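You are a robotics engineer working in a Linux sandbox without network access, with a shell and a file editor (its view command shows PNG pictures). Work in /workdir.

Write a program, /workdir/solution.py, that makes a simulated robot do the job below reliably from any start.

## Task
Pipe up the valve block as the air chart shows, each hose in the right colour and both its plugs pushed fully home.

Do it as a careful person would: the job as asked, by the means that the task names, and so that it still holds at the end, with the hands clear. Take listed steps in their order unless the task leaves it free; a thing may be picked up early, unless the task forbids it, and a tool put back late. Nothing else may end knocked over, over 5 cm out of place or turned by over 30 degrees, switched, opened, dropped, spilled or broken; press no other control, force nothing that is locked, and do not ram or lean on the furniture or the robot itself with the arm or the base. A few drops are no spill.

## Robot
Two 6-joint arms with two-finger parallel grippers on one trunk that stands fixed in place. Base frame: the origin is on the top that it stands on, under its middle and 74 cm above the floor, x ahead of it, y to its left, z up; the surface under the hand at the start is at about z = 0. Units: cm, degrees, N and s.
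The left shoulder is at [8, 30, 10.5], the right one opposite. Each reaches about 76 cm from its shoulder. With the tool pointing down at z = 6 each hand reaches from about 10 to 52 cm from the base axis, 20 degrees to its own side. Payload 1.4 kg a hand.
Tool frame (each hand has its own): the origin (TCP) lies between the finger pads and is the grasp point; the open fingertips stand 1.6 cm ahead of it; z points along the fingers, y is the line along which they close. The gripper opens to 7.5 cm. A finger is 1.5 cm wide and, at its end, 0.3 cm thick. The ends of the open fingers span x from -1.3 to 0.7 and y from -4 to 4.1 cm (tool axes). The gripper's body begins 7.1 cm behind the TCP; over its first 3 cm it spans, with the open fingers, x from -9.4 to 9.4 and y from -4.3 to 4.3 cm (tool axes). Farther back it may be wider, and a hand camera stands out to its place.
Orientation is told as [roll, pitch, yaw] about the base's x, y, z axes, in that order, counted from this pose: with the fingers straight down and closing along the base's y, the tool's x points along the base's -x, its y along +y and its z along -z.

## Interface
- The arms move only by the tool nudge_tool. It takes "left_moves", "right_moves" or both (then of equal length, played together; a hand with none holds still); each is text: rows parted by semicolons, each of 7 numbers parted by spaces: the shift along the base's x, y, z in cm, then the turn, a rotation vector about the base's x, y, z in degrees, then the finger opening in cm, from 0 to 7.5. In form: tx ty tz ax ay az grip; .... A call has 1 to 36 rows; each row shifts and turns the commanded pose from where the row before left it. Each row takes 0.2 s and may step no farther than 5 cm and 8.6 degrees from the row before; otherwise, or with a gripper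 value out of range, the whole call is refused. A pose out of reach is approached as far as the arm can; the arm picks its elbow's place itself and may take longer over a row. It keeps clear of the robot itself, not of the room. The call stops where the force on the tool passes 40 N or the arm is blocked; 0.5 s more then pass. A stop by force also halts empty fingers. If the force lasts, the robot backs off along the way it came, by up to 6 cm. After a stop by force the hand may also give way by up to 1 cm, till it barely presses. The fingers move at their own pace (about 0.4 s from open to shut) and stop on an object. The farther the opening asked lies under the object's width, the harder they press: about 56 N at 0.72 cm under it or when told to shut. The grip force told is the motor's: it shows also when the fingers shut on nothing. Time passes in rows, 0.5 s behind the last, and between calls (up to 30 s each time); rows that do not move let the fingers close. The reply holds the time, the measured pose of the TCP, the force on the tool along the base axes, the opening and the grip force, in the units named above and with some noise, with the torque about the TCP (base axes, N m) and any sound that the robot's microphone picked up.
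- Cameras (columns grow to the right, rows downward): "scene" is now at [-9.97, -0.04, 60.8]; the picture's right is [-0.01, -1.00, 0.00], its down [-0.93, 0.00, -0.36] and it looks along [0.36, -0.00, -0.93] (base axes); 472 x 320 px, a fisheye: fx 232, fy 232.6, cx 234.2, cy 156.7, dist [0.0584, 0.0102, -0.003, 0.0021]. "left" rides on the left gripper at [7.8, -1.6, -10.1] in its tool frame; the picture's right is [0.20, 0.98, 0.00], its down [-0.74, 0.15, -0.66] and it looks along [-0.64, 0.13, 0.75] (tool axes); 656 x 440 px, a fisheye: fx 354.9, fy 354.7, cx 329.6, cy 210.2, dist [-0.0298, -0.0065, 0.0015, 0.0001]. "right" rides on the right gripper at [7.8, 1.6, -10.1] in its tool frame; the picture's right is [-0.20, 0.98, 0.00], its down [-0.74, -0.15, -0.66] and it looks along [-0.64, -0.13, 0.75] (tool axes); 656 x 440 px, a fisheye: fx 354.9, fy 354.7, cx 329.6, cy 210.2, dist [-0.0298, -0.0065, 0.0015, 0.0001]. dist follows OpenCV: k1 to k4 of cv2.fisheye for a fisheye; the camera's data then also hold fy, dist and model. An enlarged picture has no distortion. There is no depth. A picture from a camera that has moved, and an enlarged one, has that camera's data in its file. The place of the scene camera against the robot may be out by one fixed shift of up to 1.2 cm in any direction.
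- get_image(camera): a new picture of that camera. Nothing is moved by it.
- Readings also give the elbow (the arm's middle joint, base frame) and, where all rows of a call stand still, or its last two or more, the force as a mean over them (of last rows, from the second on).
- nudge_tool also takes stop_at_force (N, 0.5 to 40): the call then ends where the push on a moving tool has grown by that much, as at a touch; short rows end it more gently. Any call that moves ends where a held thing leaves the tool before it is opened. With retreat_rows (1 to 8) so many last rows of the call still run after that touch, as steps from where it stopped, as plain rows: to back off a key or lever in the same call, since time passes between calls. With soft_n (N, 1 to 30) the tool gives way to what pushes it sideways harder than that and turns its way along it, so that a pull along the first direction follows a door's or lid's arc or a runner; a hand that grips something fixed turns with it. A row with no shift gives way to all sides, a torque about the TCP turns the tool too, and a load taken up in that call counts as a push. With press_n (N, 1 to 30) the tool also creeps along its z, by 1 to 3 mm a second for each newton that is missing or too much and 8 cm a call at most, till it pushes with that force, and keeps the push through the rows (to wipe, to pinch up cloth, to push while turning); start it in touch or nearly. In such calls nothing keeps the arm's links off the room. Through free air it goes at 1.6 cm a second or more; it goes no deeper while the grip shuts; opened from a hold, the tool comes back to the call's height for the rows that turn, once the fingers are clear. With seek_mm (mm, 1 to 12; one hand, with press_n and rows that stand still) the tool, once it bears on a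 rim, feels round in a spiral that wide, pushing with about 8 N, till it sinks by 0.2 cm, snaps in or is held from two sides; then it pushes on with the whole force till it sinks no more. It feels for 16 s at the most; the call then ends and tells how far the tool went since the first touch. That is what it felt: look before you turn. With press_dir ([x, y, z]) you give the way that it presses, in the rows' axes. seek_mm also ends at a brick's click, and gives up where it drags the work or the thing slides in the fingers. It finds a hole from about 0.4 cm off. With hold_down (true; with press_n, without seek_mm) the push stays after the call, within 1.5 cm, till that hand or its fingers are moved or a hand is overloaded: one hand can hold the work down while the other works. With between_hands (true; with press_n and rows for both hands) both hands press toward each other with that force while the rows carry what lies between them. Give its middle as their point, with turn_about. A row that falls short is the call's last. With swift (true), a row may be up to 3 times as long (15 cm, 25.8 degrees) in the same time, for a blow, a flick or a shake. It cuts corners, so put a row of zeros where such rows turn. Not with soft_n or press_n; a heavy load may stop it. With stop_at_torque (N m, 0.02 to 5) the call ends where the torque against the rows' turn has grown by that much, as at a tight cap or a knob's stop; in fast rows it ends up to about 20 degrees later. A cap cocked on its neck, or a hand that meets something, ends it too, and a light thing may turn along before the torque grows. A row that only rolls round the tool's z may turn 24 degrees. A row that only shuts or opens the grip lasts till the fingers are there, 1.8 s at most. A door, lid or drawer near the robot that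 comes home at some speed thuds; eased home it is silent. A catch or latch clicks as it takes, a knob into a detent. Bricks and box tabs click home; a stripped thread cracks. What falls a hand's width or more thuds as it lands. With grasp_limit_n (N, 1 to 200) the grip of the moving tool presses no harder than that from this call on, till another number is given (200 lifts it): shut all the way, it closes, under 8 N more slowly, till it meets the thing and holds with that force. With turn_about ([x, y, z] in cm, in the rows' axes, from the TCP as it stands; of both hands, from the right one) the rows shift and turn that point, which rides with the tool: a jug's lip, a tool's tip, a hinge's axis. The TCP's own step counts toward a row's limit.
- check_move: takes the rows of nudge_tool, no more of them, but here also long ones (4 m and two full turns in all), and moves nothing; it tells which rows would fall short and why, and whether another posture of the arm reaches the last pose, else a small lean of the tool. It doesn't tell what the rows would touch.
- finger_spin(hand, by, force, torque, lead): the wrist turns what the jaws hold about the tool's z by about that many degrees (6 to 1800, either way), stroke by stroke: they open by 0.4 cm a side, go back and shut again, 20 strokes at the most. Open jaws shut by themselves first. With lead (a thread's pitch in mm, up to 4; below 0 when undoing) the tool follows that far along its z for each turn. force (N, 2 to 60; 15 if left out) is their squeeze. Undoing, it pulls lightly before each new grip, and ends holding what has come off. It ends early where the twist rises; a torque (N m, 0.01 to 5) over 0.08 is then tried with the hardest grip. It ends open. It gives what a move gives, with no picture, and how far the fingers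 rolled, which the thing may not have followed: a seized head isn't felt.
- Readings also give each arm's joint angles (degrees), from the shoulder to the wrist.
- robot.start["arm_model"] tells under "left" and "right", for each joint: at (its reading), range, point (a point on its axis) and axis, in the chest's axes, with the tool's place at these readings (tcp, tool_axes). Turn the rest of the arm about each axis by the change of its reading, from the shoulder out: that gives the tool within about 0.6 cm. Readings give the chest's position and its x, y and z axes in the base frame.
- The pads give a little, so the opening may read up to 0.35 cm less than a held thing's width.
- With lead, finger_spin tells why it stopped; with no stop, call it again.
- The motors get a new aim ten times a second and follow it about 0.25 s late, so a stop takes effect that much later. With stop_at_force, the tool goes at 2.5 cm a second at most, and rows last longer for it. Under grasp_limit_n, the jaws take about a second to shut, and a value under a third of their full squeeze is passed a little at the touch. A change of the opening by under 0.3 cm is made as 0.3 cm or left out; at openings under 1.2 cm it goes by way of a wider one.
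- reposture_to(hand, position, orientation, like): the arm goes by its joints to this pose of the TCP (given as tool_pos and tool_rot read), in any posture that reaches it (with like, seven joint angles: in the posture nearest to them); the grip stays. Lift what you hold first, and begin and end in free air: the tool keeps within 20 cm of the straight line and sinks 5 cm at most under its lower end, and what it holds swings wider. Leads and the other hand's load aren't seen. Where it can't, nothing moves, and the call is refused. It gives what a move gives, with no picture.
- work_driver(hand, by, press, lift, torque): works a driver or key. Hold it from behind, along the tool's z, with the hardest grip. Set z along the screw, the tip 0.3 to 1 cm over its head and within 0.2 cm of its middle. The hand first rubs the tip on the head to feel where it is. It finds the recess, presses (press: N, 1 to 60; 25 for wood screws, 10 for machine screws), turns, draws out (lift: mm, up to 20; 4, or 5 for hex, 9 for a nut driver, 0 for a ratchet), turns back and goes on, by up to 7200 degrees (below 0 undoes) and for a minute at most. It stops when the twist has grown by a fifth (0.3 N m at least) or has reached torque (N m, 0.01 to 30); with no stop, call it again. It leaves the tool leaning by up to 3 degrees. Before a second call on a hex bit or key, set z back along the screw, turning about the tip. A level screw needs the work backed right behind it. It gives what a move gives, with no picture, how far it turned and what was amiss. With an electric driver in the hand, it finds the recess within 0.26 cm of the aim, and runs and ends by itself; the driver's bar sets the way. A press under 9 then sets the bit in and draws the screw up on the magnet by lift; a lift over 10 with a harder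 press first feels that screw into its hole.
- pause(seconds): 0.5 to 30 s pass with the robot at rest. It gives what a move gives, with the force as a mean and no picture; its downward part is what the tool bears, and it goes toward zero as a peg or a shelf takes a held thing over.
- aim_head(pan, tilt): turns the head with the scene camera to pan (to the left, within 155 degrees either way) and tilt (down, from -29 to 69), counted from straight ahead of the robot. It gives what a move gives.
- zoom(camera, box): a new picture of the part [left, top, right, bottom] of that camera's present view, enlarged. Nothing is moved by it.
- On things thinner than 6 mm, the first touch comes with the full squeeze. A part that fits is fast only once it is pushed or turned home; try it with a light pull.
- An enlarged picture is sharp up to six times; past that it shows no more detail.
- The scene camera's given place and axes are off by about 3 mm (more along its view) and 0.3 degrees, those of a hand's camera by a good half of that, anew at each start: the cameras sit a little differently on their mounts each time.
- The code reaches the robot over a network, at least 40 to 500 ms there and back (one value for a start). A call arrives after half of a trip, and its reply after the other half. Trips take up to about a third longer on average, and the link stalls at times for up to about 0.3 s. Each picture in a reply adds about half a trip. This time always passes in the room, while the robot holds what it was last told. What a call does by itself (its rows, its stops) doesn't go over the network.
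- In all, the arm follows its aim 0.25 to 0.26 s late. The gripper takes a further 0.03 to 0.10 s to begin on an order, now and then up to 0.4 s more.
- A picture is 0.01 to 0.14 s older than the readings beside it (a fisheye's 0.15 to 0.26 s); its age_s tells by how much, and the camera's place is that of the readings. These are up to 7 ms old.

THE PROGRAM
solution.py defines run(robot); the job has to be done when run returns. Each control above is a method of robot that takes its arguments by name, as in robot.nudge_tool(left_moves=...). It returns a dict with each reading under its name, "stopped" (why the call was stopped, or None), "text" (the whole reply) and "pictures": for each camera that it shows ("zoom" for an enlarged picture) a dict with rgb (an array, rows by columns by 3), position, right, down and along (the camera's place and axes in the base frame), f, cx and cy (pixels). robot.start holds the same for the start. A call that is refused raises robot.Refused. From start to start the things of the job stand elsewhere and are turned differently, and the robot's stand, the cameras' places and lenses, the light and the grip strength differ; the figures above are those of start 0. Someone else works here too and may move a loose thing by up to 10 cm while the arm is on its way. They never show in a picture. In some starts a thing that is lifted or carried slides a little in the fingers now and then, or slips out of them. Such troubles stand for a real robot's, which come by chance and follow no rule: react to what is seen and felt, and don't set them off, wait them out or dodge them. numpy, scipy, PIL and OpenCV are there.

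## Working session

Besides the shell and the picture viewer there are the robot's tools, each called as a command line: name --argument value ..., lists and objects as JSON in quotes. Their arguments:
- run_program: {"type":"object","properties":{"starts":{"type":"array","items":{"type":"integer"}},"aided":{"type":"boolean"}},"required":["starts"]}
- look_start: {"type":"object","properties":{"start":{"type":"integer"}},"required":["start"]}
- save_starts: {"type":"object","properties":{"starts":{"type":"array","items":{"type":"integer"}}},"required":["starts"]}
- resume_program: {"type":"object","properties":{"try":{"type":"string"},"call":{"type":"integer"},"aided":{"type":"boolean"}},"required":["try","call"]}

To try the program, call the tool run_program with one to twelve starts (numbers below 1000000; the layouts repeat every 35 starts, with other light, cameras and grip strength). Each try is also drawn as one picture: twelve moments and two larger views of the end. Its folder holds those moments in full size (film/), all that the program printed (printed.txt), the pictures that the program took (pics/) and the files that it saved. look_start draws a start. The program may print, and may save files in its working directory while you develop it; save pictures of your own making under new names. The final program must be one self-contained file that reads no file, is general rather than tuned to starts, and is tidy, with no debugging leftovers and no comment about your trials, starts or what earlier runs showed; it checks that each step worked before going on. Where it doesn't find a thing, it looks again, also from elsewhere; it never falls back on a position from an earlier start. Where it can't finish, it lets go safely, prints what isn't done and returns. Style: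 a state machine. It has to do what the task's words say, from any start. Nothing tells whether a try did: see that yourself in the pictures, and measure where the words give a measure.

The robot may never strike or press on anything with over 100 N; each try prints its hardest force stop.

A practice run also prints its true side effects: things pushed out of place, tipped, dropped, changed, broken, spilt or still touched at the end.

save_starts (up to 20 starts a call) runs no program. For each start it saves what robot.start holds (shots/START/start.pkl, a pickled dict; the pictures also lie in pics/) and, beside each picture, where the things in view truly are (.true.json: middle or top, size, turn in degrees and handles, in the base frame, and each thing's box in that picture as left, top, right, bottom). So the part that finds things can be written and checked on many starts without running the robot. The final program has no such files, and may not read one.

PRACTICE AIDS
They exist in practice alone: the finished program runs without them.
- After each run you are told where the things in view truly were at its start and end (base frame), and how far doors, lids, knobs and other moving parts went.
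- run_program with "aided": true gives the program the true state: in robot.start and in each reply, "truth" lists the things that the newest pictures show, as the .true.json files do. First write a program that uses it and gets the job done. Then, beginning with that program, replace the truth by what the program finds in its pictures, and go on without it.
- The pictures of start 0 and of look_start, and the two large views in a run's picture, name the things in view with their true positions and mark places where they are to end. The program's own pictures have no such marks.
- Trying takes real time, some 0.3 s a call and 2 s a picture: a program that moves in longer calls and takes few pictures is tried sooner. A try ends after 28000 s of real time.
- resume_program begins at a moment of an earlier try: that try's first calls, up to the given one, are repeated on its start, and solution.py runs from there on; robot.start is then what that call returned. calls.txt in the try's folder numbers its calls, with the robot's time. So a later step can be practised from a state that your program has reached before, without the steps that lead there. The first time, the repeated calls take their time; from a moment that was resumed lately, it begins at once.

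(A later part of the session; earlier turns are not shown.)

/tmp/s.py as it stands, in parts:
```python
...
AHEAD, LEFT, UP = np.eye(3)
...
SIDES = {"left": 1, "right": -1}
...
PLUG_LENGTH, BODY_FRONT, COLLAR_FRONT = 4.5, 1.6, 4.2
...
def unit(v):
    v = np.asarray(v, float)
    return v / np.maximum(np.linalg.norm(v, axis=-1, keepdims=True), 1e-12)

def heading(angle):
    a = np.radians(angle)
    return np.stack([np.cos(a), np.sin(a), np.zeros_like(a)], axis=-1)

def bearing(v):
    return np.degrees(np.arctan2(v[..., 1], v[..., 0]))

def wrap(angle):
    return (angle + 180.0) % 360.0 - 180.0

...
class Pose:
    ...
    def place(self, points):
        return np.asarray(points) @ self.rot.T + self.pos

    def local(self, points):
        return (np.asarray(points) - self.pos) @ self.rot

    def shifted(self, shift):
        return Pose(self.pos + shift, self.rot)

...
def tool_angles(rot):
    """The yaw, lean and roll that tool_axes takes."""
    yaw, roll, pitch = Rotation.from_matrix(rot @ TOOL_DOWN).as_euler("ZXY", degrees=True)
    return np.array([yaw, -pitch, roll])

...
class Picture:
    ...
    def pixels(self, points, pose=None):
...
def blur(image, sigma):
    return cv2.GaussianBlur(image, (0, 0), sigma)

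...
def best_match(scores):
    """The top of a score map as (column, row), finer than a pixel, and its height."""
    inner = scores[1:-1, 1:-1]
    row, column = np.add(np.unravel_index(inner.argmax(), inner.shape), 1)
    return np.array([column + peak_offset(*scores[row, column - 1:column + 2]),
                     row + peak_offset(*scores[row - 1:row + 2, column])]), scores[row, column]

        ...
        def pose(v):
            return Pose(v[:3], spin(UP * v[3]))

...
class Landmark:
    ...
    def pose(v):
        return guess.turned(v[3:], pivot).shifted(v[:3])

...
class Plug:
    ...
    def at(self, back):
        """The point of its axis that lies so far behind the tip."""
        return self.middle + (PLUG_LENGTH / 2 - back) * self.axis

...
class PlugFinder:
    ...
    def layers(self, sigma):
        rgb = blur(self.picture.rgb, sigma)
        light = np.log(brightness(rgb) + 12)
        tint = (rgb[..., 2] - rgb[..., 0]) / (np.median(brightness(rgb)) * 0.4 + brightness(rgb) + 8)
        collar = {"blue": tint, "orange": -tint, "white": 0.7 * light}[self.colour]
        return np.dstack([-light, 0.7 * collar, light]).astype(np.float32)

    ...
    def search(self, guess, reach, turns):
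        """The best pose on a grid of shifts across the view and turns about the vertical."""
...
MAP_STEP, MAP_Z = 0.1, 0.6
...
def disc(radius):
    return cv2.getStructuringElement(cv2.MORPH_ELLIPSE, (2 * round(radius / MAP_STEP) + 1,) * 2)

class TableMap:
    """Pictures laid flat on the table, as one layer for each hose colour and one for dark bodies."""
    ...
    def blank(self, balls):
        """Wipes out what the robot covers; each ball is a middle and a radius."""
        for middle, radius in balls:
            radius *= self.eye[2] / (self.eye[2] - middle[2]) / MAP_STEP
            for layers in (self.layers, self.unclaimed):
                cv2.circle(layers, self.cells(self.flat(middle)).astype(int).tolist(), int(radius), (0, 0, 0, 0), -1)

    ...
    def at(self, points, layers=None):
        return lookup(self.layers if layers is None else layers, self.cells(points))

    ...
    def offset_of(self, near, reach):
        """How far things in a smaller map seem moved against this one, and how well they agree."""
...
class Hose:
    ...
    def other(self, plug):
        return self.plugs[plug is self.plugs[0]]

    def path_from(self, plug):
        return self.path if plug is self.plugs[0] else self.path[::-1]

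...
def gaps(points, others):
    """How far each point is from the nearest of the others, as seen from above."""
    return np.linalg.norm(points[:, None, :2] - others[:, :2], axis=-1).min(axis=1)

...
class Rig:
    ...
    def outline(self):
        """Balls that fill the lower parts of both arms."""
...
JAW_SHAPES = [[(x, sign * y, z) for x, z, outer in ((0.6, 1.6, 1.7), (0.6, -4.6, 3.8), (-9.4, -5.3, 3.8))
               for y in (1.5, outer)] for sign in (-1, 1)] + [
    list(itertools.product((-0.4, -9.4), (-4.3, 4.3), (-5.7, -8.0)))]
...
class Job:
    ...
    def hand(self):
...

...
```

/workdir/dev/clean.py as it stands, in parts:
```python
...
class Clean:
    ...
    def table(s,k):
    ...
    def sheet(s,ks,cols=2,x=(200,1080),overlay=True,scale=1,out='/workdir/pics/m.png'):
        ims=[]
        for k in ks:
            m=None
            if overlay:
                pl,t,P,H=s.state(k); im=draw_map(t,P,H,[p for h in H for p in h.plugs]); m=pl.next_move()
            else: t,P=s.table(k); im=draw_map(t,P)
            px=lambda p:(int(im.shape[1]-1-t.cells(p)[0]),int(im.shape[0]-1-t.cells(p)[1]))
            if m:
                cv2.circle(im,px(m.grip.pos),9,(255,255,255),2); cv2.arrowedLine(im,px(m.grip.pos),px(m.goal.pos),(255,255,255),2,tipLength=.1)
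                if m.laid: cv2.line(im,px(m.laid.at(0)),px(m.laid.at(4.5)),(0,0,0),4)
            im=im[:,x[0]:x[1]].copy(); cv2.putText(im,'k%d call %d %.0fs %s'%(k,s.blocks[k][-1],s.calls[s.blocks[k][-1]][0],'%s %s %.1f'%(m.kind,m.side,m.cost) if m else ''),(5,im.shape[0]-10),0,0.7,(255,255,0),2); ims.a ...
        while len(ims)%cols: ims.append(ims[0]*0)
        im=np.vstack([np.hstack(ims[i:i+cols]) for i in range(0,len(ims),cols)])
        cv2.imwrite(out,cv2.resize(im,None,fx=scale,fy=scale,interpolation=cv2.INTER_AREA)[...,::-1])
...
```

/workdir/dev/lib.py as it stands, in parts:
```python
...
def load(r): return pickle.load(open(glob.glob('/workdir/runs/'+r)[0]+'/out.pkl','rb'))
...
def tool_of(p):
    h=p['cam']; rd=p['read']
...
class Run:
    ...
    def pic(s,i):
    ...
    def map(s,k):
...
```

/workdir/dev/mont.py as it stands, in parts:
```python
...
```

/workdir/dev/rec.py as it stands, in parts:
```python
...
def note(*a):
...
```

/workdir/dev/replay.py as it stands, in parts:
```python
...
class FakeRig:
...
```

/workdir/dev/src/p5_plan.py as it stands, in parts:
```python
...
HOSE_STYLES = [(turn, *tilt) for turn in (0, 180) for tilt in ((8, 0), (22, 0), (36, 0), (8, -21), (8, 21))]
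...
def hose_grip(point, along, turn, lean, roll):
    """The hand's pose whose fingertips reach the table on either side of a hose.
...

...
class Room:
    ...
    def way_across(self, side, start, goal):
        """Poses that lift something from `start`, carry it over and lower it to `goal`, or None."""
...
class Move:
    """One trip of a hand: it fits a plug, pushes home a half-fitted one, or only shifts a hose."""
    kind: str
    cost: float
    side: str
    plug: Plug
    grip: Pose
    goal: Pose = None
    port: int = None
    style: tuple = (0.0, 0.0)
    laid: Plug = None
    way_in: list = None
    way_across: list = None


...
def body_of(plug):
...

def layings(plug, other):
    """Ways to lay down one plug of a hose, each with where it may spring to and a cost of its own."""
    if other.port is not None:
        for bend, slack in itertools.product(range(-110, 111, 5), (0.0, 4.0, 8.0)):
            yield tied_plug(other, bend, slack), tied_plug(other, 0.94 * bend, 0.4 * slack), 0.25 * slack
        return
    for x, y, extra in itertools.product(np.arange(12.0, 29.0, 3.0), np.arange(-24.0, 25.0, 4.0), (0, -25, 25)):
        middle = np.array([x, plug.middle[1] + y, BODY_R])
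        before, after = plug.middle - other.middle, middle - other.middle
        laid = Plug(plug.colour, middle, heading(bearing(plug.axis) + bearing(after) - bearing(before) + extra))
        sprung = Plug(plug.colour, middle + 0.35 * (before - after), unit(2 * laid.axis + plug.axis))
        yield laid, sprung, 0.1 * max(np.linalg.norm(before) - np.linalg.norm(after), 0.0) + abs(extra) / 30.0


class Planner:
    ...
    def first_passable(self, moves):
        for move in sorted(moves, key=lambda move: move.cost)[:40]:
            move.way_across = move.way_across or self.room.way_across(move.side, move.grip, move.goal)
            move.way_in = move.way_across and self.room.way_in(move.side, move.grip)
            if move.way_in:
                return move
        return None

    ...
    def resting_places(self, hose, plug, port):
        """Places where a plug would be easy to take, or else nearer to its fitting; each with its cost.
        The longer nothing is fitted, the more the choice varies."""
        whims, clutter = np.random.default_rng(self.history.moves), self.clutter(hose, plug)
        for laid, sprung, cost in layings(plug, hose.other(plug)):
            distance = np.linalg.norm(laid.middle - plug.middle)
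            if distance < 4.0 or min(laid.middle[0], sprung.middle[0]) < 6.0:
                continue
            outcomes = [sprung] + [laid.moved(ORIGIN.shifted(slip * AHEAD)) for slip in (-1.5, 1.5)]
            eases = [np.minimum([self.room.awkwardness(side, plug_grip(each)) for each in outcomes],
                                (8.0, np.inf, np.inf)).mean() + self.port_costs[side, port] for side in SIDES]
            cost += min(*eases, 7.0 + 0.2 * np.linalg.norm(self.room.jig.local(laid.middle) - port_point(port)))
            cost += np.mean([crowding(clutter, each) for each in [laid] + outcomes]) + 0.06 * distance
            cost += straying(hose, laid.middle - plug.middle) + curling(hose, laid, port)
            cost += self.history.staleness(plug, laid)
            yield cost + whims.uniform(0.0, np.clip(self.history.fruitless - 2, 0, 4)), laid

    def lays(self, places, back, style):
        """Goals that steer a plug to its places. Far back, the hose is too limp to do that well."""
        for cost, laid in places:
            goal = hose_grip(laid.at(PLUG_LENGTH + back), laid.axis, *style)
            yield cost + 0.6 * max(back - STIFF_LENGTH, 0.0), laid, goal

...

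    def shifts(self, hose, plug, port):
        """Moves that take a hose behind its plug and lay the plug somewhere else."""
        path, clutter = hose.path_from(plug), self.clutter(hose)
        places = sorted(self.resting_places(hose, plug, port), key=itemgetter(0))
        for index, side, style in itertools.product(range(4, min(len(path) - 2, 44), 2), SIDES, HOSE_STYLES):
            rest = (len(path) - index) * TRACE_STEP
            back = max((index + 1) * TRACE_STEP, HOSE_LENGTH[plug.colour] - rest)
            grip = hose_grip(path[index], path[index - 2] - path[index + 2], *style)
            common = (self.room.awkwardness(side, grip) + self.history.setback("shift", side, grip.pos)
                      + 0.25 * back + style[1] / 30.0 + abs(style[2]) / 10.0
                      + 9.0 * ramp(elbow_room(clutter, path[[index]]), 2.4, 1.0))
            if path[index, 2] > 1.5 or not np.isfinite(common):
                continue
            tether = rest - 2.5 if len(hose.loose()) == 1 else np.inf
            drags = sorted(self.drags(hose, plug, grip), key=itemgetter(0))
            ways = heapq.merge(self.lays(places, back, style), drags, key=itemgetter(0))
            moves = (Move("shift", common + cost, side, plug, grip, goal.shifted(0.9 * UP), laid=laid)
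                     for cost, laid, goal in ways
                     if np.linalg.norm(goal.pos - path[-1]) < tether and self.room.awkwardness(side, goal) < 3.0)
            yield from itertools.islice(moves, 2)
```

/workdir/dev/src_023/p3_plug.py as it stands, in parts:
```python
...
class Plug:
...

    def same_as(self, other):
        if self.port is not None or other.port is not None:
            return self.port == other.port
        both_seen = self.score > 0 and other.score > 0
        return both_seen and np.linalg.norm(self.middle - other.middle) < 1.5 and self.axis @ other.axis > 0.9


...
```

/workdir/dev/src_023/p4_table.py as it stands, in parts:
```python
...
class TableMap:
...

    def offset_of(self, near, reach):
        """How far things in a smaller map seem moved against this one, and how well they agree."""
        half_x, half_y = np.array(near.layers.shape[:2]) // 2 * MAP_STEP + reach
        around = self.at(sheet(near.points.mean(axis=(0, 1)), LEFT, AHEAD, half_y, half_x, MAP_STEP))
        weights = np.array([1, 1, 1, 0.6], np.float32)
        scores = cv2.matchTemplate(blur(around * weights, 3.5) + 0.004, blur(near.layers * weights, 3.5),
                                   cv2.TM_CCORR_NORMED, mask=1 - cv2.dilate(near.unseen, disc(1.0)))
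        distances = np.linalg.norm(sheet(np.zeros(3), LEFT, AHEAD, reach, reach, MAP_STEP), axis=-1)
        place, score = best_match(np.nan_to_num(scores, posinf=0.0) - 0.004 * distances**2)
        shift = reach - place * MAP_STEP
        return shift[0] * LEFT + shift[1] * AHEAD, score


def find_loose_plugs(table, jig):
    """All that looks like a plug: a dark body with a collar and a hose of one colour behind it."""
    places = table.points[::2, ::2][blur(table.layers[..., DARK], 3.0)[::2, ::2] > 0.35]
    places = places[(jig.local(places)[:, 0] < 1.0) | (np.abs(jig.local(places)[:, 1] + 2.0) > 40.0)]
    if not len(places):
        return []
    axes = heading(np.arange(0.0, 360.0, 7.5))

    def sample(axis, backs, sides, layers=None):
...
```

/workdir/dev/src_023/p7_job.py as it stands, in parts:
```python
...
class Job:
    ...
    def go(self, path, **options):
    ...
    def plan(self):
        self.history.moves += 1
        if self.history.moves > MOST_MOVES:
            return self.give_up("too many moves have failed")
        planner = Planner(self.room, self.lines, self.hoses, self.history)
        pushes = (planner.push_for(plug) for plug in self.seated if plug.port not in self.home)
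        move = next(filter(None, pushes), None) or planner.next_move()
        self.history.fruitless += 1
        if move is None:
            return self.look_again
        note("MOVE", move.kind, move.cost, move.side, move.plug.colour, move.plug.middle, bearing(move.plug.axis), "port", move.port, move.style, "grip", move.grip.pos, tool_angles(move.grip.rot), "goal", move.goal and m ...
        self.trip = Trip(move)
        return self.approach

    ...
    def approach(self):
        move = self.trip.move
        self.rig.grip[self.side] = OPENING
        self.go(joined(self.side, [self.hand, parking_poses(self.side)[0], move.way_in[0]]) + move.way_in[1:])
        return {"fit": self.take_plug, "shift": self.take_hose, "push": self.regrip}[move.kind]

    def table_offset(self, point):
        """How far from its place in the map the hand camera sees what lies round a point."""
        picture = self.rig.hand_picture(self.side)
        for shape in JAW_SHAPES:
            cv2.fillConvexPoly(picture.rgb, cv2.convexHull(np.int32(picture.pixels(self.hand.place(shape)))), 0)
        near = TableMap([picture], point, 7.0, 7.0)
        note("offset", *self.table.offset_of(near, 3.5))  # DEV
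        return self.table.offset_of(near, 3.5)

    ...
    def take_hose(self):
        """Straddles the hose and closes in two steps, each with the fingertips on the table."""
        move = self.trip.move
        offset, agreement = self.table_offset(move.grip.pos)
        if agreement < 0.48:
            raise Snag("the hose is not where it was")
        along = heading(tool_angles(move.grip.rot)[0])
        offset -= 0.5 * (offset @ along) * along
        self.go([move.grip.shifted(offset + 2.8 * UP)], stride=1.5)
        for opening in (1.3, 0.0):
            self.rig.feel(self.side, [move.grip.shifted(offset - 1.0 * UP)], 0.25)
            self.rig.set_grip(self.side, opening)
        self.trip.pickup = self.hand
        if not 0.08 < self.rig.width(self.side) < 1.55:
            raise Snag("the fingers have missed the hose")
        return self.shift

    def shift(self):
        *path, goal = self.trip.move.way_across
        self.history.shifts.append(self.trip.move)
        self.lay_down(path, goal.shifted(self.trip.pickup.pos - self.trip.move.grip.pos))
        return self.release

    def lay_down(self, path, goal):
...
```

```bash
cd /workdir/dev; sed -n '/^def best_match/,/^def /p' src/p1*.py; cat > k2.py <<'E'
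"""score maps of the table offset with a wide reach, for all logged takes"""
from replay import *
vec=lambda l,k:np.array(re.search(k+r' \[([^]]*)\]',l).group(1).split(),float)
def scores_of(self,near,reach):
    half_x, half_y = np.array(near.layers.shape[:2]) // 2 * MAP_STEP + reach
    around = self.at(sheet(near.points.mean(axis=(0, 1)), LEFT, AHEAD, half_y, half_x, MAP_STEP))
    weights = np.array([1, 1, 1, 0.6], np.float32)
    return np.nan_to_num(cv2.matchTemplate(blur(around * weights, 3.5) + 0.004, blur(near.layers * weights, 3.5),cv2.TM_CCORR_NORMED, mask=1 - cv2.dilate(near.unseen, disc(1.0))),posinf=0.0)
def one(name):
    r=Run(name); L=open(r.dir+'/log.txt').read().split('\n'); k=-1; out=[]
    for i,l in enumerate(L):
        if 'STATE survey' in l: k+=1
        m=re.search(r'MOVE (\w+) (\S+) (\w+) (\w+) \[(.*?)\] (\S+) .* grip \[(.*?)\]',l)
        if m: mv=m
        m=re.search(r' p(\d+)\] offset \[(.*?)\] (\S+)',l)
        if not m or k>16: continue
        v=r.surveys[k]; t=TableMap([r.pic(j) for j in range(v['pic']-2,v['pic']+1)],np.array([22,2,0]),23,64)
        f=FakeRig(); f.reading=r.pics[v['pic']]['read']; t.blank(f.outline())
        n=int(m[1]); pic=r.pic(n); hand=tool_of(r.pics[n]); plug=Plug(mv[4],np.array(mv[5].split(),float),heading(float(mv[6])))
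        point=plug.at(PLUG_LENGTH) if mv[1]=='fit' else np.array(mv[7].split(),float)
        for shape in JAW_SHAPES: cv2.fillConvexPoly(pic.rgb, cv2.convexHull(np.int32(pic.pixels(hand.place(shape)))), 0)
        near=TableMap([pic],point,7.0,7.0)
        rest=[x for x in L[i+1:i+40]]; end=next((j for j,x in enumerate(rest) if 'STATE release' in x or 'STATE inspect' in x),40); snag=[x.split('SNAG')[1][:30] for x in rest[:end] if 'SNAG' in x]
        s=vec(L[i+1],'sight') if ' sight ' in L[i+1] else None
        out.append(dict(name=name,k=k,n=n,kind=mv[1],side=mv[3],old=np.array(m[2].split(),float),agree=float(m[3]),scores=scores_of(t,near,7.0).astype(np.float16),plug=plug.middle,axis=plug.axis,point=point,sight=s,eye=pic.pose.pos,snag=snag,hand=hand.pos,rot=hand.rot))
    return out
if __name__=='__main__':
    import multiprocessing as mp
    names=sorted(d[14:] for g in sys.argv[1].split(',') for d in glob.glob('/workdir/runs/'+g))
    with mp.Pool(2) as pool: R=sum(pool.map(one,names,1),[])
    pickle.dump(R,open('offs2.pkl','wb')); print(len(R))
E
time timeout 570 python k2.py '020_*,021_*,022_*,023_*'
```

```text
def best_match(scores):
    """The top of a score map as (column, row), finer than a pixel, and its height."""
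    inner = scores[1:-1, 1:-1]
    row, column = np.add(np.unravel_index(inner.argmax(), inner.shape), 1)
    return np.array([column + peak_offset(*scores[row, column - 1:column + 2]),
                     row + peak_offset(*scores[row - 1:row + 2, column])]), scores[row, column]

666
real	1m50.812s
user	3m28.730s
sys	0m5.508s
```

```bash
cd /workdir/dev; cat > k3.py <<'E'
from lib import *
R=pickle.load(open('offs2.pkl','rb'))
G=sheet(np.zeros(3),LEFT,AHEAD,7.0,7.0,MAP_STEP)
def off(r,rx,ry,px,py,cy=0):
    S=r['scores'].astype(np.float32); n=S.shape[0]; g=7.0-np.arange(n)*MAP_STEP
    X=g[:,None]+0*g; Y=g[None]+0*g[:,None]; c=cy*-SIDES[r['side']]
    T=np.where((abs(X)<rx)&(abs(Y)<ry),S-px*X**2-py*(Y-c)**2,-1)
    i,j=np.unravel_index(T.argmax(),T.shape); return np.array([X[i,j],Y[i,j],0]),T[i,j],S[i,j]
def resid(r,o):
    g=r['plug']+o; ray=unit(r['sight']-r['eye']); d=g-r['sight']; return np.linalg.norm(d-(d@ray)*ray)
if __name__=='__main__':
  for par in [(3.5,3.5,.004,.004),(3.5,7,.004,.004),(4,7,.006,.002),(4,7,.008,.0015),(4,7,.008,.001),(4,7,.008,.002,1.0)]:
    O=[off(r,*par) for r in R]; e=np.array([resid(r,o[0]) for r,o in zip(R,O) if r['sight'] is not None])
    print(par,'resid pct',np.percentile(e,[50,90,97,99]),'n>1.2:',(e>1.2).sum(),'agree pct',np.percentile([o[1] for o in O],[1,3,10,50]),'|y| pct',np.percentile([abs(o[0][1]) for o in O],[90,97,99,100]))
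  par=(4,7,.008,.0015)
  for r in R:
    o,t,s=off(r,*par); o0=off(r,3.5,3.5,.004,.004)
    if np.linalg.norm(o-o0[0])>1.6 or (r['sight'] is not None and resid(r,o)>1.0):
        print(r['name'],r['k'],r['n'],r['kind'],r['side'],o0[0][:2],'%.2f'%o0[1],'->',o[:2],'%.2f'%t,'res %.1f -> %.1f'%(resid(r,o0[0]),resid(r,o)) if r['sight'] is not None else '',r['snag'][:1])
E
python k3.py
```

```text
(3.5, 3.5, 0.004, 0.004) resid pct [0.46 0.75 1.2  1.91] n>1.2: 15 agree pct [0.36 0.49 0.66 0.87] |y| pct [3.2 3.4 3.4 3.4]
(3.5, 7, 0.004, 0.004) resid pct [0.46 0.75 1.23 1.84] n>1.2: 16 agree pct [0.43 0.56 0.67 0.87] |y| pct [3.2  4.5  5.54 6.9 ]
(4, 7, 0.006, 0.002) resid pct [0.46 0.74 1.25 1.76] n>1.2: 17 agree pct [0.47 0.57 0.68 0.87] |y| pct [3.3  4.6  5.57 6.9 ]
(4, 7, 0.008, 0.0015) resid pct [0.46 0.74 1.25 1.76] n>1.2: 17 agree pct [0.48 0.56 0.68 0.87] |y| pct [3.3  4.6  5.57 6.9 ]
(4, 7, 0.008, 0.001) resid pct [0.46 0.74 1.28 1.76] n>1.2: 18 agree pct [0.48 0.56 0.69 0.88] |y| pct [3.4  4.7  5.57 6.9 ]
(4, 7, 0.008, 0.002, 1.0) resid pct [0.46 0.75 1.25 1.76] n>1.2: 18 agree pct [0.48 0.56 0.69 0.87] |y| pct [3.4  4.6  5.57 6.9 ]
020_start109 10 190 fit left [ 0.4 -3.4] 0.46 -> [ 0.8 -4.8] 0.51 res 1.9 -> 1.5 [' the plug is not where it was ']
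020_start112 4 102 fit right [0.3 2.6] 0.46 -> [0.5 4.9] 0.64 res 0.2 -> 1.3 []
020_start113 12 196 fit left [ 0.5 -1.5] 0.77 -> [ 0.5 -1.5] 0.77 res 1.0 -> 1.0 [' the plug is not where it was ']
020_start114 11 201 fit left [ 2.  -3.4] 0.43 -> [ 2.6 -5.1] 0.65 res 0.8 -> 0.4 []
020_start120 4 122 fit left [-0.8  2.6] 0.58 -> [-0.7  2.7] 0.59 res 2.0 -> 2.1 []
020_start124 8 152 fit right [0.5 1.2] 0.75 -> [0.5 1.2] 0.75 res 1.1 -> 1.1 []
021_start141 9 150 fit right [0.8 0.1] 0.66 -> [0.8 0.1] 0.66 res 1.7 -> 1.7 []
021_start149 3 45 fit left [ 1.4 -3.4] 0.65 -> [ 1.6 -5. ] 0.77 res 0.7 -> 0.3 []
021_start155 4 94 fit left [-0.6  3. ] 0.61 -> [-0.6  3.1] 0.63 res 2.0 -> 2.0 []
021_start155 12 203 fit right [ 0.2 -0.3] 0.89 -> [ 0.2 -0.3] 0.89 res 2.2 -> 2.2 [' another plug lies where this ']
021_start76 11 178 fit left [-1.  -3.4] 0.47 -> [-0.7 -5.7] 0.83 res 0.5 -> 0.5 []
021_start76 14 211 fit left [-0.3 -3.4] 0.23 -> [-0.8 -6.9] 0.41 res 0.4 -> 1.4 []
022_start175 6 130 fit left [0.6 1.7] 0.69 -> [0.5 1.7] 0.69 res 1.6 -> 1.6 []
022_start184 3 46 fit left [ 0.3 -3.4] 0.33 -> [ 0.8 -6.4] 0.62 res 1.1 -> 0.4 []
022_start184 10 177 shift left [3.4 2.8] 0.21 -> [ 1.  -5.5] 0.48  [' the hose is not where it was ']
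022_start184 12 191 shift left [-0.5 -3.4] 0.42 -> [ 0.9 -5. ] 0.63  [' the hose is not where it was ']
022_start184 13 198 fit right [0.  1.6] 0.46 -> [0.  1.7] 0.47 res 1.1 -> 1.1 []
022_start185 7 138 fit right [0.7 3.4] 0.64 -> [0.7 3.4] 0.67 res 1.5 -> 1.5 []
022_start187 4 91 fit right [-0.1  2.4] 0.51 -> [-0.7  6.8] 0.73 res 1.4 -> 0.5 []
022_start188 4 100 fit left [-2.3 -3.4] 0.48 -> [-2.4 -6.1] 0.68 res 1.8 -> 0.7 []
022_start188 7 149 fit left [-1.7 -3.4] 0.53 -> [-1.6 -6.4] 0.75 res 1.9 -> 0.8 []
022_start188 11 218 shift left [-1.4 -3.4] 0.57 -> [-2.3 -5. ] 0.84  []
022_start192 9 163 fit left [ 0.5 -1. ] 0.83 -> [ 0.5 -1. ] 0.83 res 1.2 -> 1.2 []
023_start213 11 186 shift left [-0.1 -3.4] 0.80 -> [-1. -5.] 0.91  []
023_start214 5 113 fit right [-1.2 -3.4] 0.47 -> [-1.1 -3.8] 0.54 res 1.2 -> 1.3 []
023_start214 9 206 fit left [ 0.  -0.4] 0.66 -> [ 0.  -0.4] 0.66 res 1.2 -> 1.2 []
023_start216 9 157 fit left [ 1.6 -3.4] 0.30 -> [ 1.4 -6.4] 0.54 res 0.1 -> 1.6 []
023_start218 6 150 fit left [-0.1  2.6] 0.73 -> [-0.1  2.6] 0.75 res 1.2 -> 1.2 []
023_start219 14 236 fit right [0.  3.4] 0.54 -> [-0.1  4.4] 0.66 res 0.7 -> 1.2 []
023_start224 14 220 fit left [0.2 0.3] 0.67 -> [0.2 0.3] 0.67 res 1.3 -> 1.3 []
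023_start224 16 247 fit right [ 1.3 -2. ] 0.78 -> [ 1.3 -2. ] 0.78 res 1.3 -> 1.3 []
023_start225 5 100 fit left [-1.   3.4] 0.54 -> [-0.6  3.9] 0.60 res 2.1 -> 2.4 []
023_start259 12 201 fit left [0.4 1.9] 0.67 -> [0.4 1.9] 0.68 res 2.0 -> 2.0 []
```

```bash
cd /workdir/dev; sed -n '/^def sight_loose_plug/,/^def sight_held/p' src/p3*.py; cat > k4.py <<'E'
from k3 import *
import re
vec=lambda l,k:np.array(re.search(k+r' \[([^]]*)\]',l).group(1).split(),float)
par=(4,7,.008,.0015)
rows=[]; logs={}
for r in R:
    if r['kind']!='fit' or r['snag']: continue
    L=logs.setdefault(r['name'],open('/workdir/runs/'+r['name']+'/log.txt').read().split('\n'))
    i=next(i for i,l in enumerate(L) if ' p%d] offset'%r['n'] in l); j=next(j for j in range(i,len(L)) if 'at grip' in L[j])
    last=[vec(l,'sight') for l in L[i:j] if ' sight ' in l][-1]
    o=off(r,*par)[0]; along=heading(bearing(r['axis'])); side=np.cross(UP,along)
    d0=np.linalg.norm(r['plug']-r['eye']); d1=np.linalg.norm(r['plug']+o-r['eye']); d=np.linalg.norm(r['sight']-r['eye'])
    rows.append([o@along,o@side,(last-r['plug'])@along,(last-r['plug'])@side,(last-r['plug'])[2],d0,d1,d,np.degrees(np.arcsin(-unit(r['plug']-r['eye'])[2]))])
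A=np.array(rows); print(len(A))
print('along: fit',np.polyfit(A[:,0],A[:,2],1),'res',np.std(A[:,2]-np.polyval(np.polyfit(A[:,0],A[:,2],1),A[:,0])),'raw',A[:,2].std())
print('side: fit',np.polyfit(A[:,1],A[:,3],1),'res',np.std(A[:,3]-np.polyval(np.polyfit(A[:,1],A[:,3],1),A[:,1])),'raw',A[:,3].std())
print('depth: seen-d0',(A[:,7]-A[:,5]).mean(),(A[:,7]-A[:,5]).std(),'seen-d1',(A[:,7]-A[:,6]).mean(),(A[:,7]-A[:,6]).std(),np.polyfit(A[:,6]-A[:,5],A[:,7]-A[:,5],1))
print(A[np.argsort(-abs(A[:,0]))[:16]])
E
python k4.py
```

```text
def sight_loose_plug(picture, guess, reach):
    finder = PlugFinder(picture, guess.colour, LOOSE_OUTLINE)
    return finder.refine(finder.search(guess, reach, range(-18, 19, 6)), 0.7, 6.0)


def sight_held_plug(picture, guess, hinge, spread):
468
along: fit [ 0.48 -0.6 ] res 0.48494151116556194 raw 0.9168809826637714
side: fit [0.83 0.02] res 0.369015971402969 raw 0.7414108366986935
depth: seen-d0 -0.0893053895037301 0.6770313205755096 seen-d1 -1.088783785619473 1.0489121031545565 [ 0.34 -0.43]
[[ 6.87  1.01  2.41 -0.56  0.98 17.07 23.09 18.19 30.95]
 [ 6.83 -0.19  2.    0.46  1.78 17.15 23.16 18.04 33.  ]
 [ 6.51 -0.74  3.39 -1.39  2.18 17.12 22.78 19.18 32.67]
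 [ 6.4  -1.6   2.78 -2.24  2.19 17.15 22.73 18.75 31.77]
 [ 6.39 -0.88  2.01 -1.26  1.57 17.07 22.63 18.12 32.29]
 [ 6.16  2.22  1.81  0.99  0.75 17.15 23.04 18.22 30.17]
 [ 5.6   1.19  2.36  0.39  1.22 17.13 22.21 18.82 31.02]
 [ 5.56 -1.44  1.78 -1.86  1.26 17.34 22.13 18.33 32.04]
 [ 5.17  0.93  1.66  0.23  1.39 17.55 22.17 18.52 32.04]
 [ 4.99 -1.15  1.76 -1.29  1.29 17.29 21.59 18.12 32.54]
 [ 4.95 -0.43  2.24  0.26  1.06 17.15 21.49 18.43 32.64]
 [ 4.9  -0.5  -1.04  2.14  1.61 17.58 21.65 17.52 30.03]
 [ 4.8   0.3   2.09 -0.11  1.43 16.98 21.18 18.27 32.65]
 [ 4.8  -0.1   1.53 -0.01  1.02 17.06 21.26 18.06 32.32]
 [ 4.7  -2.    1.48 -0.47  1.08 17.86 22.42 19.62 29.11]
 [ 4.63 -1.83  2.27 -1.32  1.06 18.6  22.9  19.94 29.71]]
```

```bash
cd /workdir/dev; cat > k5.py <<'E'
from k3 import *
import re
vec=lambda l,k:np.array(re.search(k+r' \[([^]]*)\]',l).group(1).split(),float)
def off2(r,k,lim):
    S=r['scores'].astype(np.float32); V=-sheet(np.zeros(3),LEFT,AHEAD,7.0,7.0,MAP_STEP)
    a=np.linalg.norm(np.cross(V,unit(r['point']-r['eye'])),axis=-1)
    T=np.where(a<lim,S-k*a**2,-1); i,j=np.unravel_index(T.argmax(),T.shape); return V[i,j],T[i,j]
def reloc(r,o,w=0.3):
    p=np.append(r['point'][:2],MAP_Z); ray=p+o-r['eye']; return r['eye']+ray*(w+(1-w)*np.linalg.norm(p-r['eye'])/np.linalg.norm(ray))-p
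for par in [(.004,3.5),(.004,4.),(.006,4.),(.008,4.),(.012,4)]:
    O=[off2(r,*par) for r in R]; e=np.array([resid(r,o[0]) for r,o in zip(R,O) if r['sight'] is not None])
    print(par,np.percentile(e,[50,90,97,99]),(e>1.2).sum(),'agree',np.percentile([o[1] for o in O],[1,3,10,50]))
par=(.006,4.)
rows=[]; logs={}
for r in R:
    o,t=off2(r,*par)
    if r['kind']=='shift' and (np.linalg.norm(o[:2]-r['old'][:2])>0.8 or r['snag']): print(r['name'],r['k'],r['side'],tool_angles(r['rot']).round(),r['old'][:2],r['agree'],'->',o[:2],'%.2f'%t,reloc(r,o),r['snag'][:1])
    if r['kind']!='fit' or r['snag']: continue
    L=logs.setdefault(r['name'],open('/workdir/runs/'+r['name']+'/log.txt').read().split('\n'))
    i=next(i for i,l in enumerate(L) if ' p%d] offset'%r['n'] in l); j=next(j for j in range(i,len(L)) if 'at grip' in L[j])
    last=[vec(l,'sight') for l in L[i:j] if ' sight ' in l][-1]; along=heading(bearing(r['axis'])); F=np.array([along,np.cross(UP,along),UP])
    old=r['old']-0.5*(r['old']@along)*along
    rows.append([F@(last-r['plug']-x) for x in (old,reloc(r,o,0),reloc(r,o,0.3),reloc(r,o,.5))])
A=np.array(rows); print(A.mean(0),A.std(0),sep='\n')
E
python k5.py
```

```text
(0.004, 3.5) [0.46 0.74 1.25 1.76] 18 agree [0.46 0.56 0.68 0.88]
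(0.004, 4.0) [0.46 0.74 1.23 1.76] 16 agree [0.47 0.58 0.69 0.88]
(0.006, 4.0) [0.46 0.75 1.23 1.76] 16 agree [0.45 0.57 0.68 0.87]
(0.008, 4.0) [0.46 0.75 1.2  1.78] 16 agree [0.42 0.56 0.67 0.87]
(0.012, 4) [0.45 0.75 1.2  1.84] 15 agree [0.39 0.54 0.66 0.86]
020_start105 12 left [-98.   8.  21.] [ 0.02 -2.35] 0.58 -> [-0.  -2.4] 0.57 [-0.38 -1.79  0.66] [' the fingers have missed the h']
020_start105 13 left [-32.  35.  -0.] [ 0.61 -2.82] 0.37 -> [ 0.6 -2.8] 0.36 [-0.09 -2.34  0.62] [' the hose is not where it was ']
020_start105 14 left [-46.  35.   0.] [-0.39 -0.26] 0.35 -> [-0.4 -0.2] 0.36 [-0.32 -0.26 -0.07] [' the hose is not where it was ']
020_start105 15 left [-45.  35.  -0.] [ 0.8  -2.77] 0.42 -> [ 0.8 -2.8] 0.42 [-0.06 -1.93  0.75] [' the hose is not where it was ']
020_start105 16 left [-46.  35.   0.] [-0.48 -0.17] 0.36 -> [-0.5 -0.2] 0.36 [-0.38 -0.29 -0.1 ] [' the hose is not where it was ']
020_start107 3 left [-73.   8.  -0.] [-1.37 -1.8 ] 0.94 -> [-1.4 -1.7] 0.93 [-1.46 -1.47  0.34] [' the fingers have missed the h']
020_start109 5 right [128.   8.   0.] [0.11 0.25] 0.86 -> [0.1 0.2] 0.86 [0.11 0.17 0.04] [' stopped in row 22 (right hand']
020_start114 10 left [-41.  36.   0.] [ 3.23 -3.42] 0.52 -> [ 3.9 -4.1] 0.58 [ 1.51 -2.26  1.48] []
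021_start148 10 left [-45.   8. -21.] [ 0.09 -2.1 ] 0.68 -> [ 0.1 -2.1] 0.68 [-0.06 -1.69  0.61] [' the fingers have missed the h']
021_start149 10 right [102.   8. -20.] [0.47 1.06] 0.59 -> [0.5 1. ] 0.60 [0.35 0.7  0.38] [' the fingers have missed the h']
021_start149 12 right [29. 36.  0.] [0.52 0.68] 0.61 -> [0.5 0.7] 0.61 [0.18 0.57 0.23] [' a pose is out of reach ']
021_start154 8 right [88.  8. -0.] [-0.89  1.09] 0.78 -> [-0.9  1.1] 0.78 [-0.92  0.89  0.3 ] [' the hand did not arrive ']
021_start76 6 left [-81.  35.   0.] [-1.88 -3.08] 0.72 -> [-2.1 -4.4] 0.73 [-2.01 -2.19  1.25] [' a pose is out of reach ']
021_start76 12 left [-102.    8.    0.] [-0.83 -3.45] 0.35 -> [-1.  -4.5] 0.44 [-1.11 -3.21  1.36] [' the hose is not where it was ']
021_start76 13 right [71. 36.  0.] [0.03 3.45] 0.42 -> [-0.   4.6] 0.49 [-0.91  2.66  1.13] [' the hose is not where it was ']
022_start182 10 right [101.   7.  21.] [0.9  0.12] 0.67 -> [0.9 0.1] 0.67 [ 0.89  0.14 -0.06] [' stopped in row 1 (right hand)']
022_start184 9 right [103.   8. -20.] [-0.4  -0.06] 0.49 -> [-0.4 -0. ] 0.50 [-0.38  0.04 -0.06] [' the fingers have missed the h']
022_start184 10 left [-70.  35.  -0.] [3.45 2.78] 0.21 -> [ 1.2 -5.5] 0.46 [-0.2  -2.98  1.42] [' the hose is not where it was ']
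022_start184 12 left [-92.   7.   0.] [-0.48 -3.45] 0.42 -> [-0.2 -4.5] 0.56 [-0.32 -3.18  1.4 ] [' the hose is not where it was ']
022_start188 11 left [-107.   36.   -0.] [-1.43 -3.45] 0.57 -> [-2.3 -5. ] 0.85 [-1.61 -2.25  1.48] []
022_start189 9 right [35. 22.  0.] [0.23 1.27] 0.77 -> [0.2 1.3] 0.76 [-0.04  1.15  0.28] [' stopped in row 15 (right hand']
022_start189 12 left [-93.   8.   0.] [-0.5   0.08] 0.57 -> [-0.5  0.1] 0.56 [-0.48  0.05 -0.09] [' stopped in row 11 (left hand)']
022_start189 15 left [-126.    7.    0.] [-1.   -0.61] 0.67 -> [-1.1 -0.7] 0.69 [-0.98 -0.48  0.35] [' stopped in row 5 (left hand):']
023_start213 11 left [-109.   35.    0.] [-0.13 -3.45] 0.8 -> [-1. -5.] 0.91 [-0.45 -2.39  1.42] []
023_start225 15 right [121.   7.   1.] [-0.67  1.84] 0.59 -> [-0.8  1.9] 0.59 [-0.62  1.43  0.66] [' the fingers have missed the h']
023_start259 7 left [-59.   8.   0.] [ 0.09 -1.36] 0.77 -> [ 0.1 -1.4] 0.77 [-0.02 -1.17  0.39] [' a pose is out of reach ']
[[-0.57  0.03  0.18]
 [-0.37  0.02 -0.31]
 [-0.62  0.02 -0.16]
 [-0.78  0.02 -0.06]]
[[0.51 0.38 0.53]
 [0.58 0.29 0.4 ]
 [0.5  0.3  0.32]
 [0.56 0.32 0.33]]
```

```bash
cd /workdir/dev; cp -r src src_024; python - <<'E'
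def sub(p,old,new):
    s=open(p).read(); assert s.count(old)==1,(p,old); open(p,'w').write(s.replace(old,new))
import glob
p4=glob.glob('src/p4*')[0]; p5='src/p5_plan.py'; p7='src/p7_job.py'
s=open(p4).read(); a=s.index('    def offset_of('); b=s.index('def find_loose_plugs')
s=s[:a]+'''    def offset_of(self, near):
        """How far things in a hand camera's map are moved against this one, and how well they agree.
        That camera's aim is less sure than its place, so they mostly keep their distance from it."""
        middle, reach = near.points.mean(axis=(0, 1)), 7.0
        half_x, half_y = np.array(near.layers.shape[:2]) // 2 * MAP_STEP + reach
        around = self.at(sheet(middle, LEFT, AHEAD, half_y, half_x, MAP_STEP))
        weights = np.array([1, 1, 1, 0.6], np.float32)
        scores = cv2.matchTemplate(blur(around * weights, 3.5) + 0.004, blur(near.layers * weights, 3.5),
                                   cv2.TM_CCORR_NORMED, mask=1 - cv2.dilate(near.unseen, disc(1.0)))
        ray, shifts = middle - near.eye, sheet(np.zeros(3), LEFT, AHEAD, reach, reach, MAP_STEP)
        across = np.linalg.norm(np.cross(shifts, unit(ray)), axis=-1)
        place, score = best_match(np.nan_to_num(scores, posinf=0.0) - 0.005 * across**2 - (across > 3.8))
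        seen = ray + (reach - place * MAP_STEP) @ [LEFT, AHEAD]
        return 0.3 * seen + 0.7 * np.linalg.norm(ray) * unit(seen) - ray, score


'''+s[b:]
open(p4,'w').write(s)
sub(p4,'''    def same_as(self, other):
        return all(any(plug.same_as(twin)''','''    def kink(self, plug):
        """The angle by which a plug stands off from its hose, if that is too sharp to spring back."""
        path = self.path_from(plug)
        angle = wrap(bearing(plug.axis) - bearing(path[4] - path[10])) if len(path) > 10 else 0.0
        return angle if abs(angle) > 35.0 else 0.0

    def same_as(self, other):
        return all(any(plug.same_as(twin)''')
sub(p7,'''        note("offset", *self.table.offset_of(near, 3.5))  # DEV
        return self.table.offset_of(near, 3.5)''','''        note("offset", *self.table.offset_of(near))  # DEV
        return self.table.offset_of(near)''')
sub(p7,'''        along = heading(tool_angles(move.grip.rot)[0])
        offset -= 0.5 * (offset @ along) * along
''','')
sub(p7,"move.grip.shifted(offset - 1.0 * UP)","move.grip.shifted(offset - 1.6 * UP)")
sub(p7,'''        *path, goal = self.trip.move.way_across
        self.history.shifts.append(self.trip.move)
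        self.lay_down(path, goal.shifted(self.trip.pickup.pos - self.trip.move.grip.pos))
''','''        move = self.trip.move
        *path, goal = move.way_across
        self.history.shifts.append(move)
        if move.slide:
            self.go([self.hand.shifted(0.8 * UP), self.hand.shifted(0.8 * UP - move.slide * AHEAD)],
                    stride=1.0, stop_at_force=10)
        self.lay_down(path, goal.shifted(self.trip.pickup.pos - move.grip.pos))
''')
sub(p7,'''"laid", move.laid and move.laid.middle)  # DEV''','''"laid", move.laid and move.laid.middle, "slide", move.slide)  # DEV''')
sub(p5,'''    laid: Plug = None
    way_in''','''    laid: Plug = None
    slide: float = 0.0
    way_in''')
sub(p5,'''            move.way_across = move.way_across or self.room.way_across(move.side, move.grip, move.goal)
''','''            start = move.grip.shifted(-move.slide * AHEAD)
            move.way_across = move.way_across or self.room.way_across(move.side, start, move.goal)
''')
sub(p5,'''def layings(plug, other):''','''def kinked(plug, angle):
    """A plug turned about the hose just behind it."""
    axis = heading(bearing(plug.axis) + angle)
    return Plug(plug.colour, plug.middle + (PLUG_LENGTH / 2 + 1.0) * (axis - plug.axis), axis)


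def layings(plug, other):''')
sub(p5,'''        whims, clutter = np.random.default_rng(self.history.moves), self.clutter(hose, plug)
        for laid, sprung, cost in layings(plug, hose.other(plug)):
''','''        whims, clutter, kink = np.random.default_rng(self.history.moves), self.clutter(hose, plug), hose.kink(plug)
        for laid, sprung, cost in layings(kinked(plug, -kink), hose.other(plug)):
            laid, sprung = kinked(laid, kink), kinked(sprung, kink)
''')
sub(p5,'''    def lays(self, places, back, style):
        """Goals that steer a plug to its places. Far back, the hose is too limp to do that well."""
        for cost, laid in places:
            goal = hose_grip(laid.at(PLUG_LENGTH + back), laid.axis, *style)
''','''    def lays(self, places, kink, back, style):
        """Goals that steer a plug to its places. Far back, the hose is too limp to do that well."""
        for cost, laid in places:
            end = kinked(laid, -kink)
            goal = hose_grip(end.at(PLUG_LENGTH + back), end.axis, *style)
''')
sub(p5,'''    def shifts(self, hose, plug, port):
        """Moves that take a hose behind its plug and lay the plug somewhere else."""
        path, clutter = hose.path_from(plug), self.clutter(hose)
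        places = sorted(self.resting_places(hose, plug, port), key=itemgetter(0))
        for index, side, style in itertools.product(range(4, min(len(path) - 2, 44), 2), SIDES, HOSE_STYLES):
''','''    def slide(self, clutter, points):
        """How far from the blocks to draw a hose's end before lifting it. Close to their fittings,
        the hoses that hang over it are stiff enough to kink it."""
        hanging = clutter[clutter[:, 2] > 2.5]
        pinned = points[gaps(points, hanging) < 1.2] if len(hanging) else points[:0]
        return float(np.clip(self.room.jig.local(pinned)[:, 0] + 11.0, 0.0, 7.0).max(initial=0.0))

    def shifts(self, hose, plug, port):
        """Moves that take a hose behind its plug and lay the plug somewhere else."""
        path, clutter, kink = hose.path_from(plug), self.clutter(hose), hose.kink(plug)
        places = sorted(self.resting_places(hose, plug, port), key=itemgetter(0))
        indices = range(8 if kink else 4, min(len(path) - 2, 44), 2)
        for index, side, style in itertools.product(indices, SIDES, HOSE_STYLES):
''')
sub(p5,'''            ways = heapq.merge(self.lays(places, back, style), drags, key=itemgetter(0))
            moves = (Move("shift", common + cost, side, plug, grip, goal.shifted(0.9 * UP), laid=laid)
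''','''            ways = heapq.merge(self.lays(places, kink, back, style), drags, key=itemgetter(0))
            slide = self.slide(clutter, np.vstack([plug.at(0.5), body_of(plug), path[:index + 5]]))
            moves = (Move("shift", common + cost, side, plug, grip, goal.shifted(0.9 * UP), laid=laid, slide=slide)
''')
E
sed -i "s/'%s %s %.1f'%(m.kind,m.side,m.cost)/'%s %s %.1f slide %.1f'%(m.kind,m.side,m.cost,m.slide)/" clean.py; grep -n "^def face_landmarks" -A14 src/p2*; grep -n "^def chart_landmarks" -A14 src/p2*; python clean.py 024_start289 "[10,11,13,17,24,29],2,(280,1130),True,1" >/dev/null
```

```text
125:def face_landmarks(pictures, jig):
126-    marks = []
127-    for low, high in FACE_SPANS:
128-        points = sheet(np.array([FACE_X, (low + high) / 2, 2.55]), -LEFT, -UP, (high - low) / 2, 1.45, FACE_STEP)
129-        marks += pick_landmarks(pictures, jig, points, -UP, FACE_STEP, 17, 0.9)
130-    return marks
131-
132-
133-def chart_landmarks(picture, jig):
134-    points = sheet(CHART_FOOT - 7.5 * CHART_DOWN, -LEFT, CHART_DOWN, 20.5, 7.3, 0.1)
135-    return pick_landmarks([picture], jig, points, CHART_DOWN, 0.1, 17, 3.0)
136-
137-
138-def camera_guesses(picture, guess, face_marks):
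139-    """Shifts of a guessed camera pose that bring much of the lettering into place, best first."""
133:def chart_landmarks(picture, jig):
134-    points = sheet(CHART_FOOT - 7.5 * CHART_DOWN, -LEFT, CHART_DOWN, 20.5, 7.3, 0.1)
135-    return pick_landmarks([picture], jig, points, CHART_DOWN, 0.1, 17, 3.0)
136-
137-
138-def camera_guesses(picture, guess, face_marks):
139-    """Shifts of a guessed camera pose that bring much of the lettering into place, best first."""
140-    near = [mark for mark in face_marks if abs(mark.centre[1] - guess.pos[1]) < 14.0]
141-    scores = [ndimage.maximum_filter(mark.scores(picture, guess, SEARCH_REACH), 17) for mark in near]
142-    votes = blur(ramp(np.array(scores), 0.55, 0.9).sum(axis=0), 4.0)
143-    for _ in range(4):
144-        place, _ = best_match(votes)
145-        cv2.circle(votes, place.astype(int).tolist(), round(1.2 / FACE_STEP), 0.0, -1)
146-        shift = (place - (len(votes) - 1) / 2) * FACE_STEP
147-        yield guess.shifted(shift[0] * LEFT + shift[1] * UP)
```

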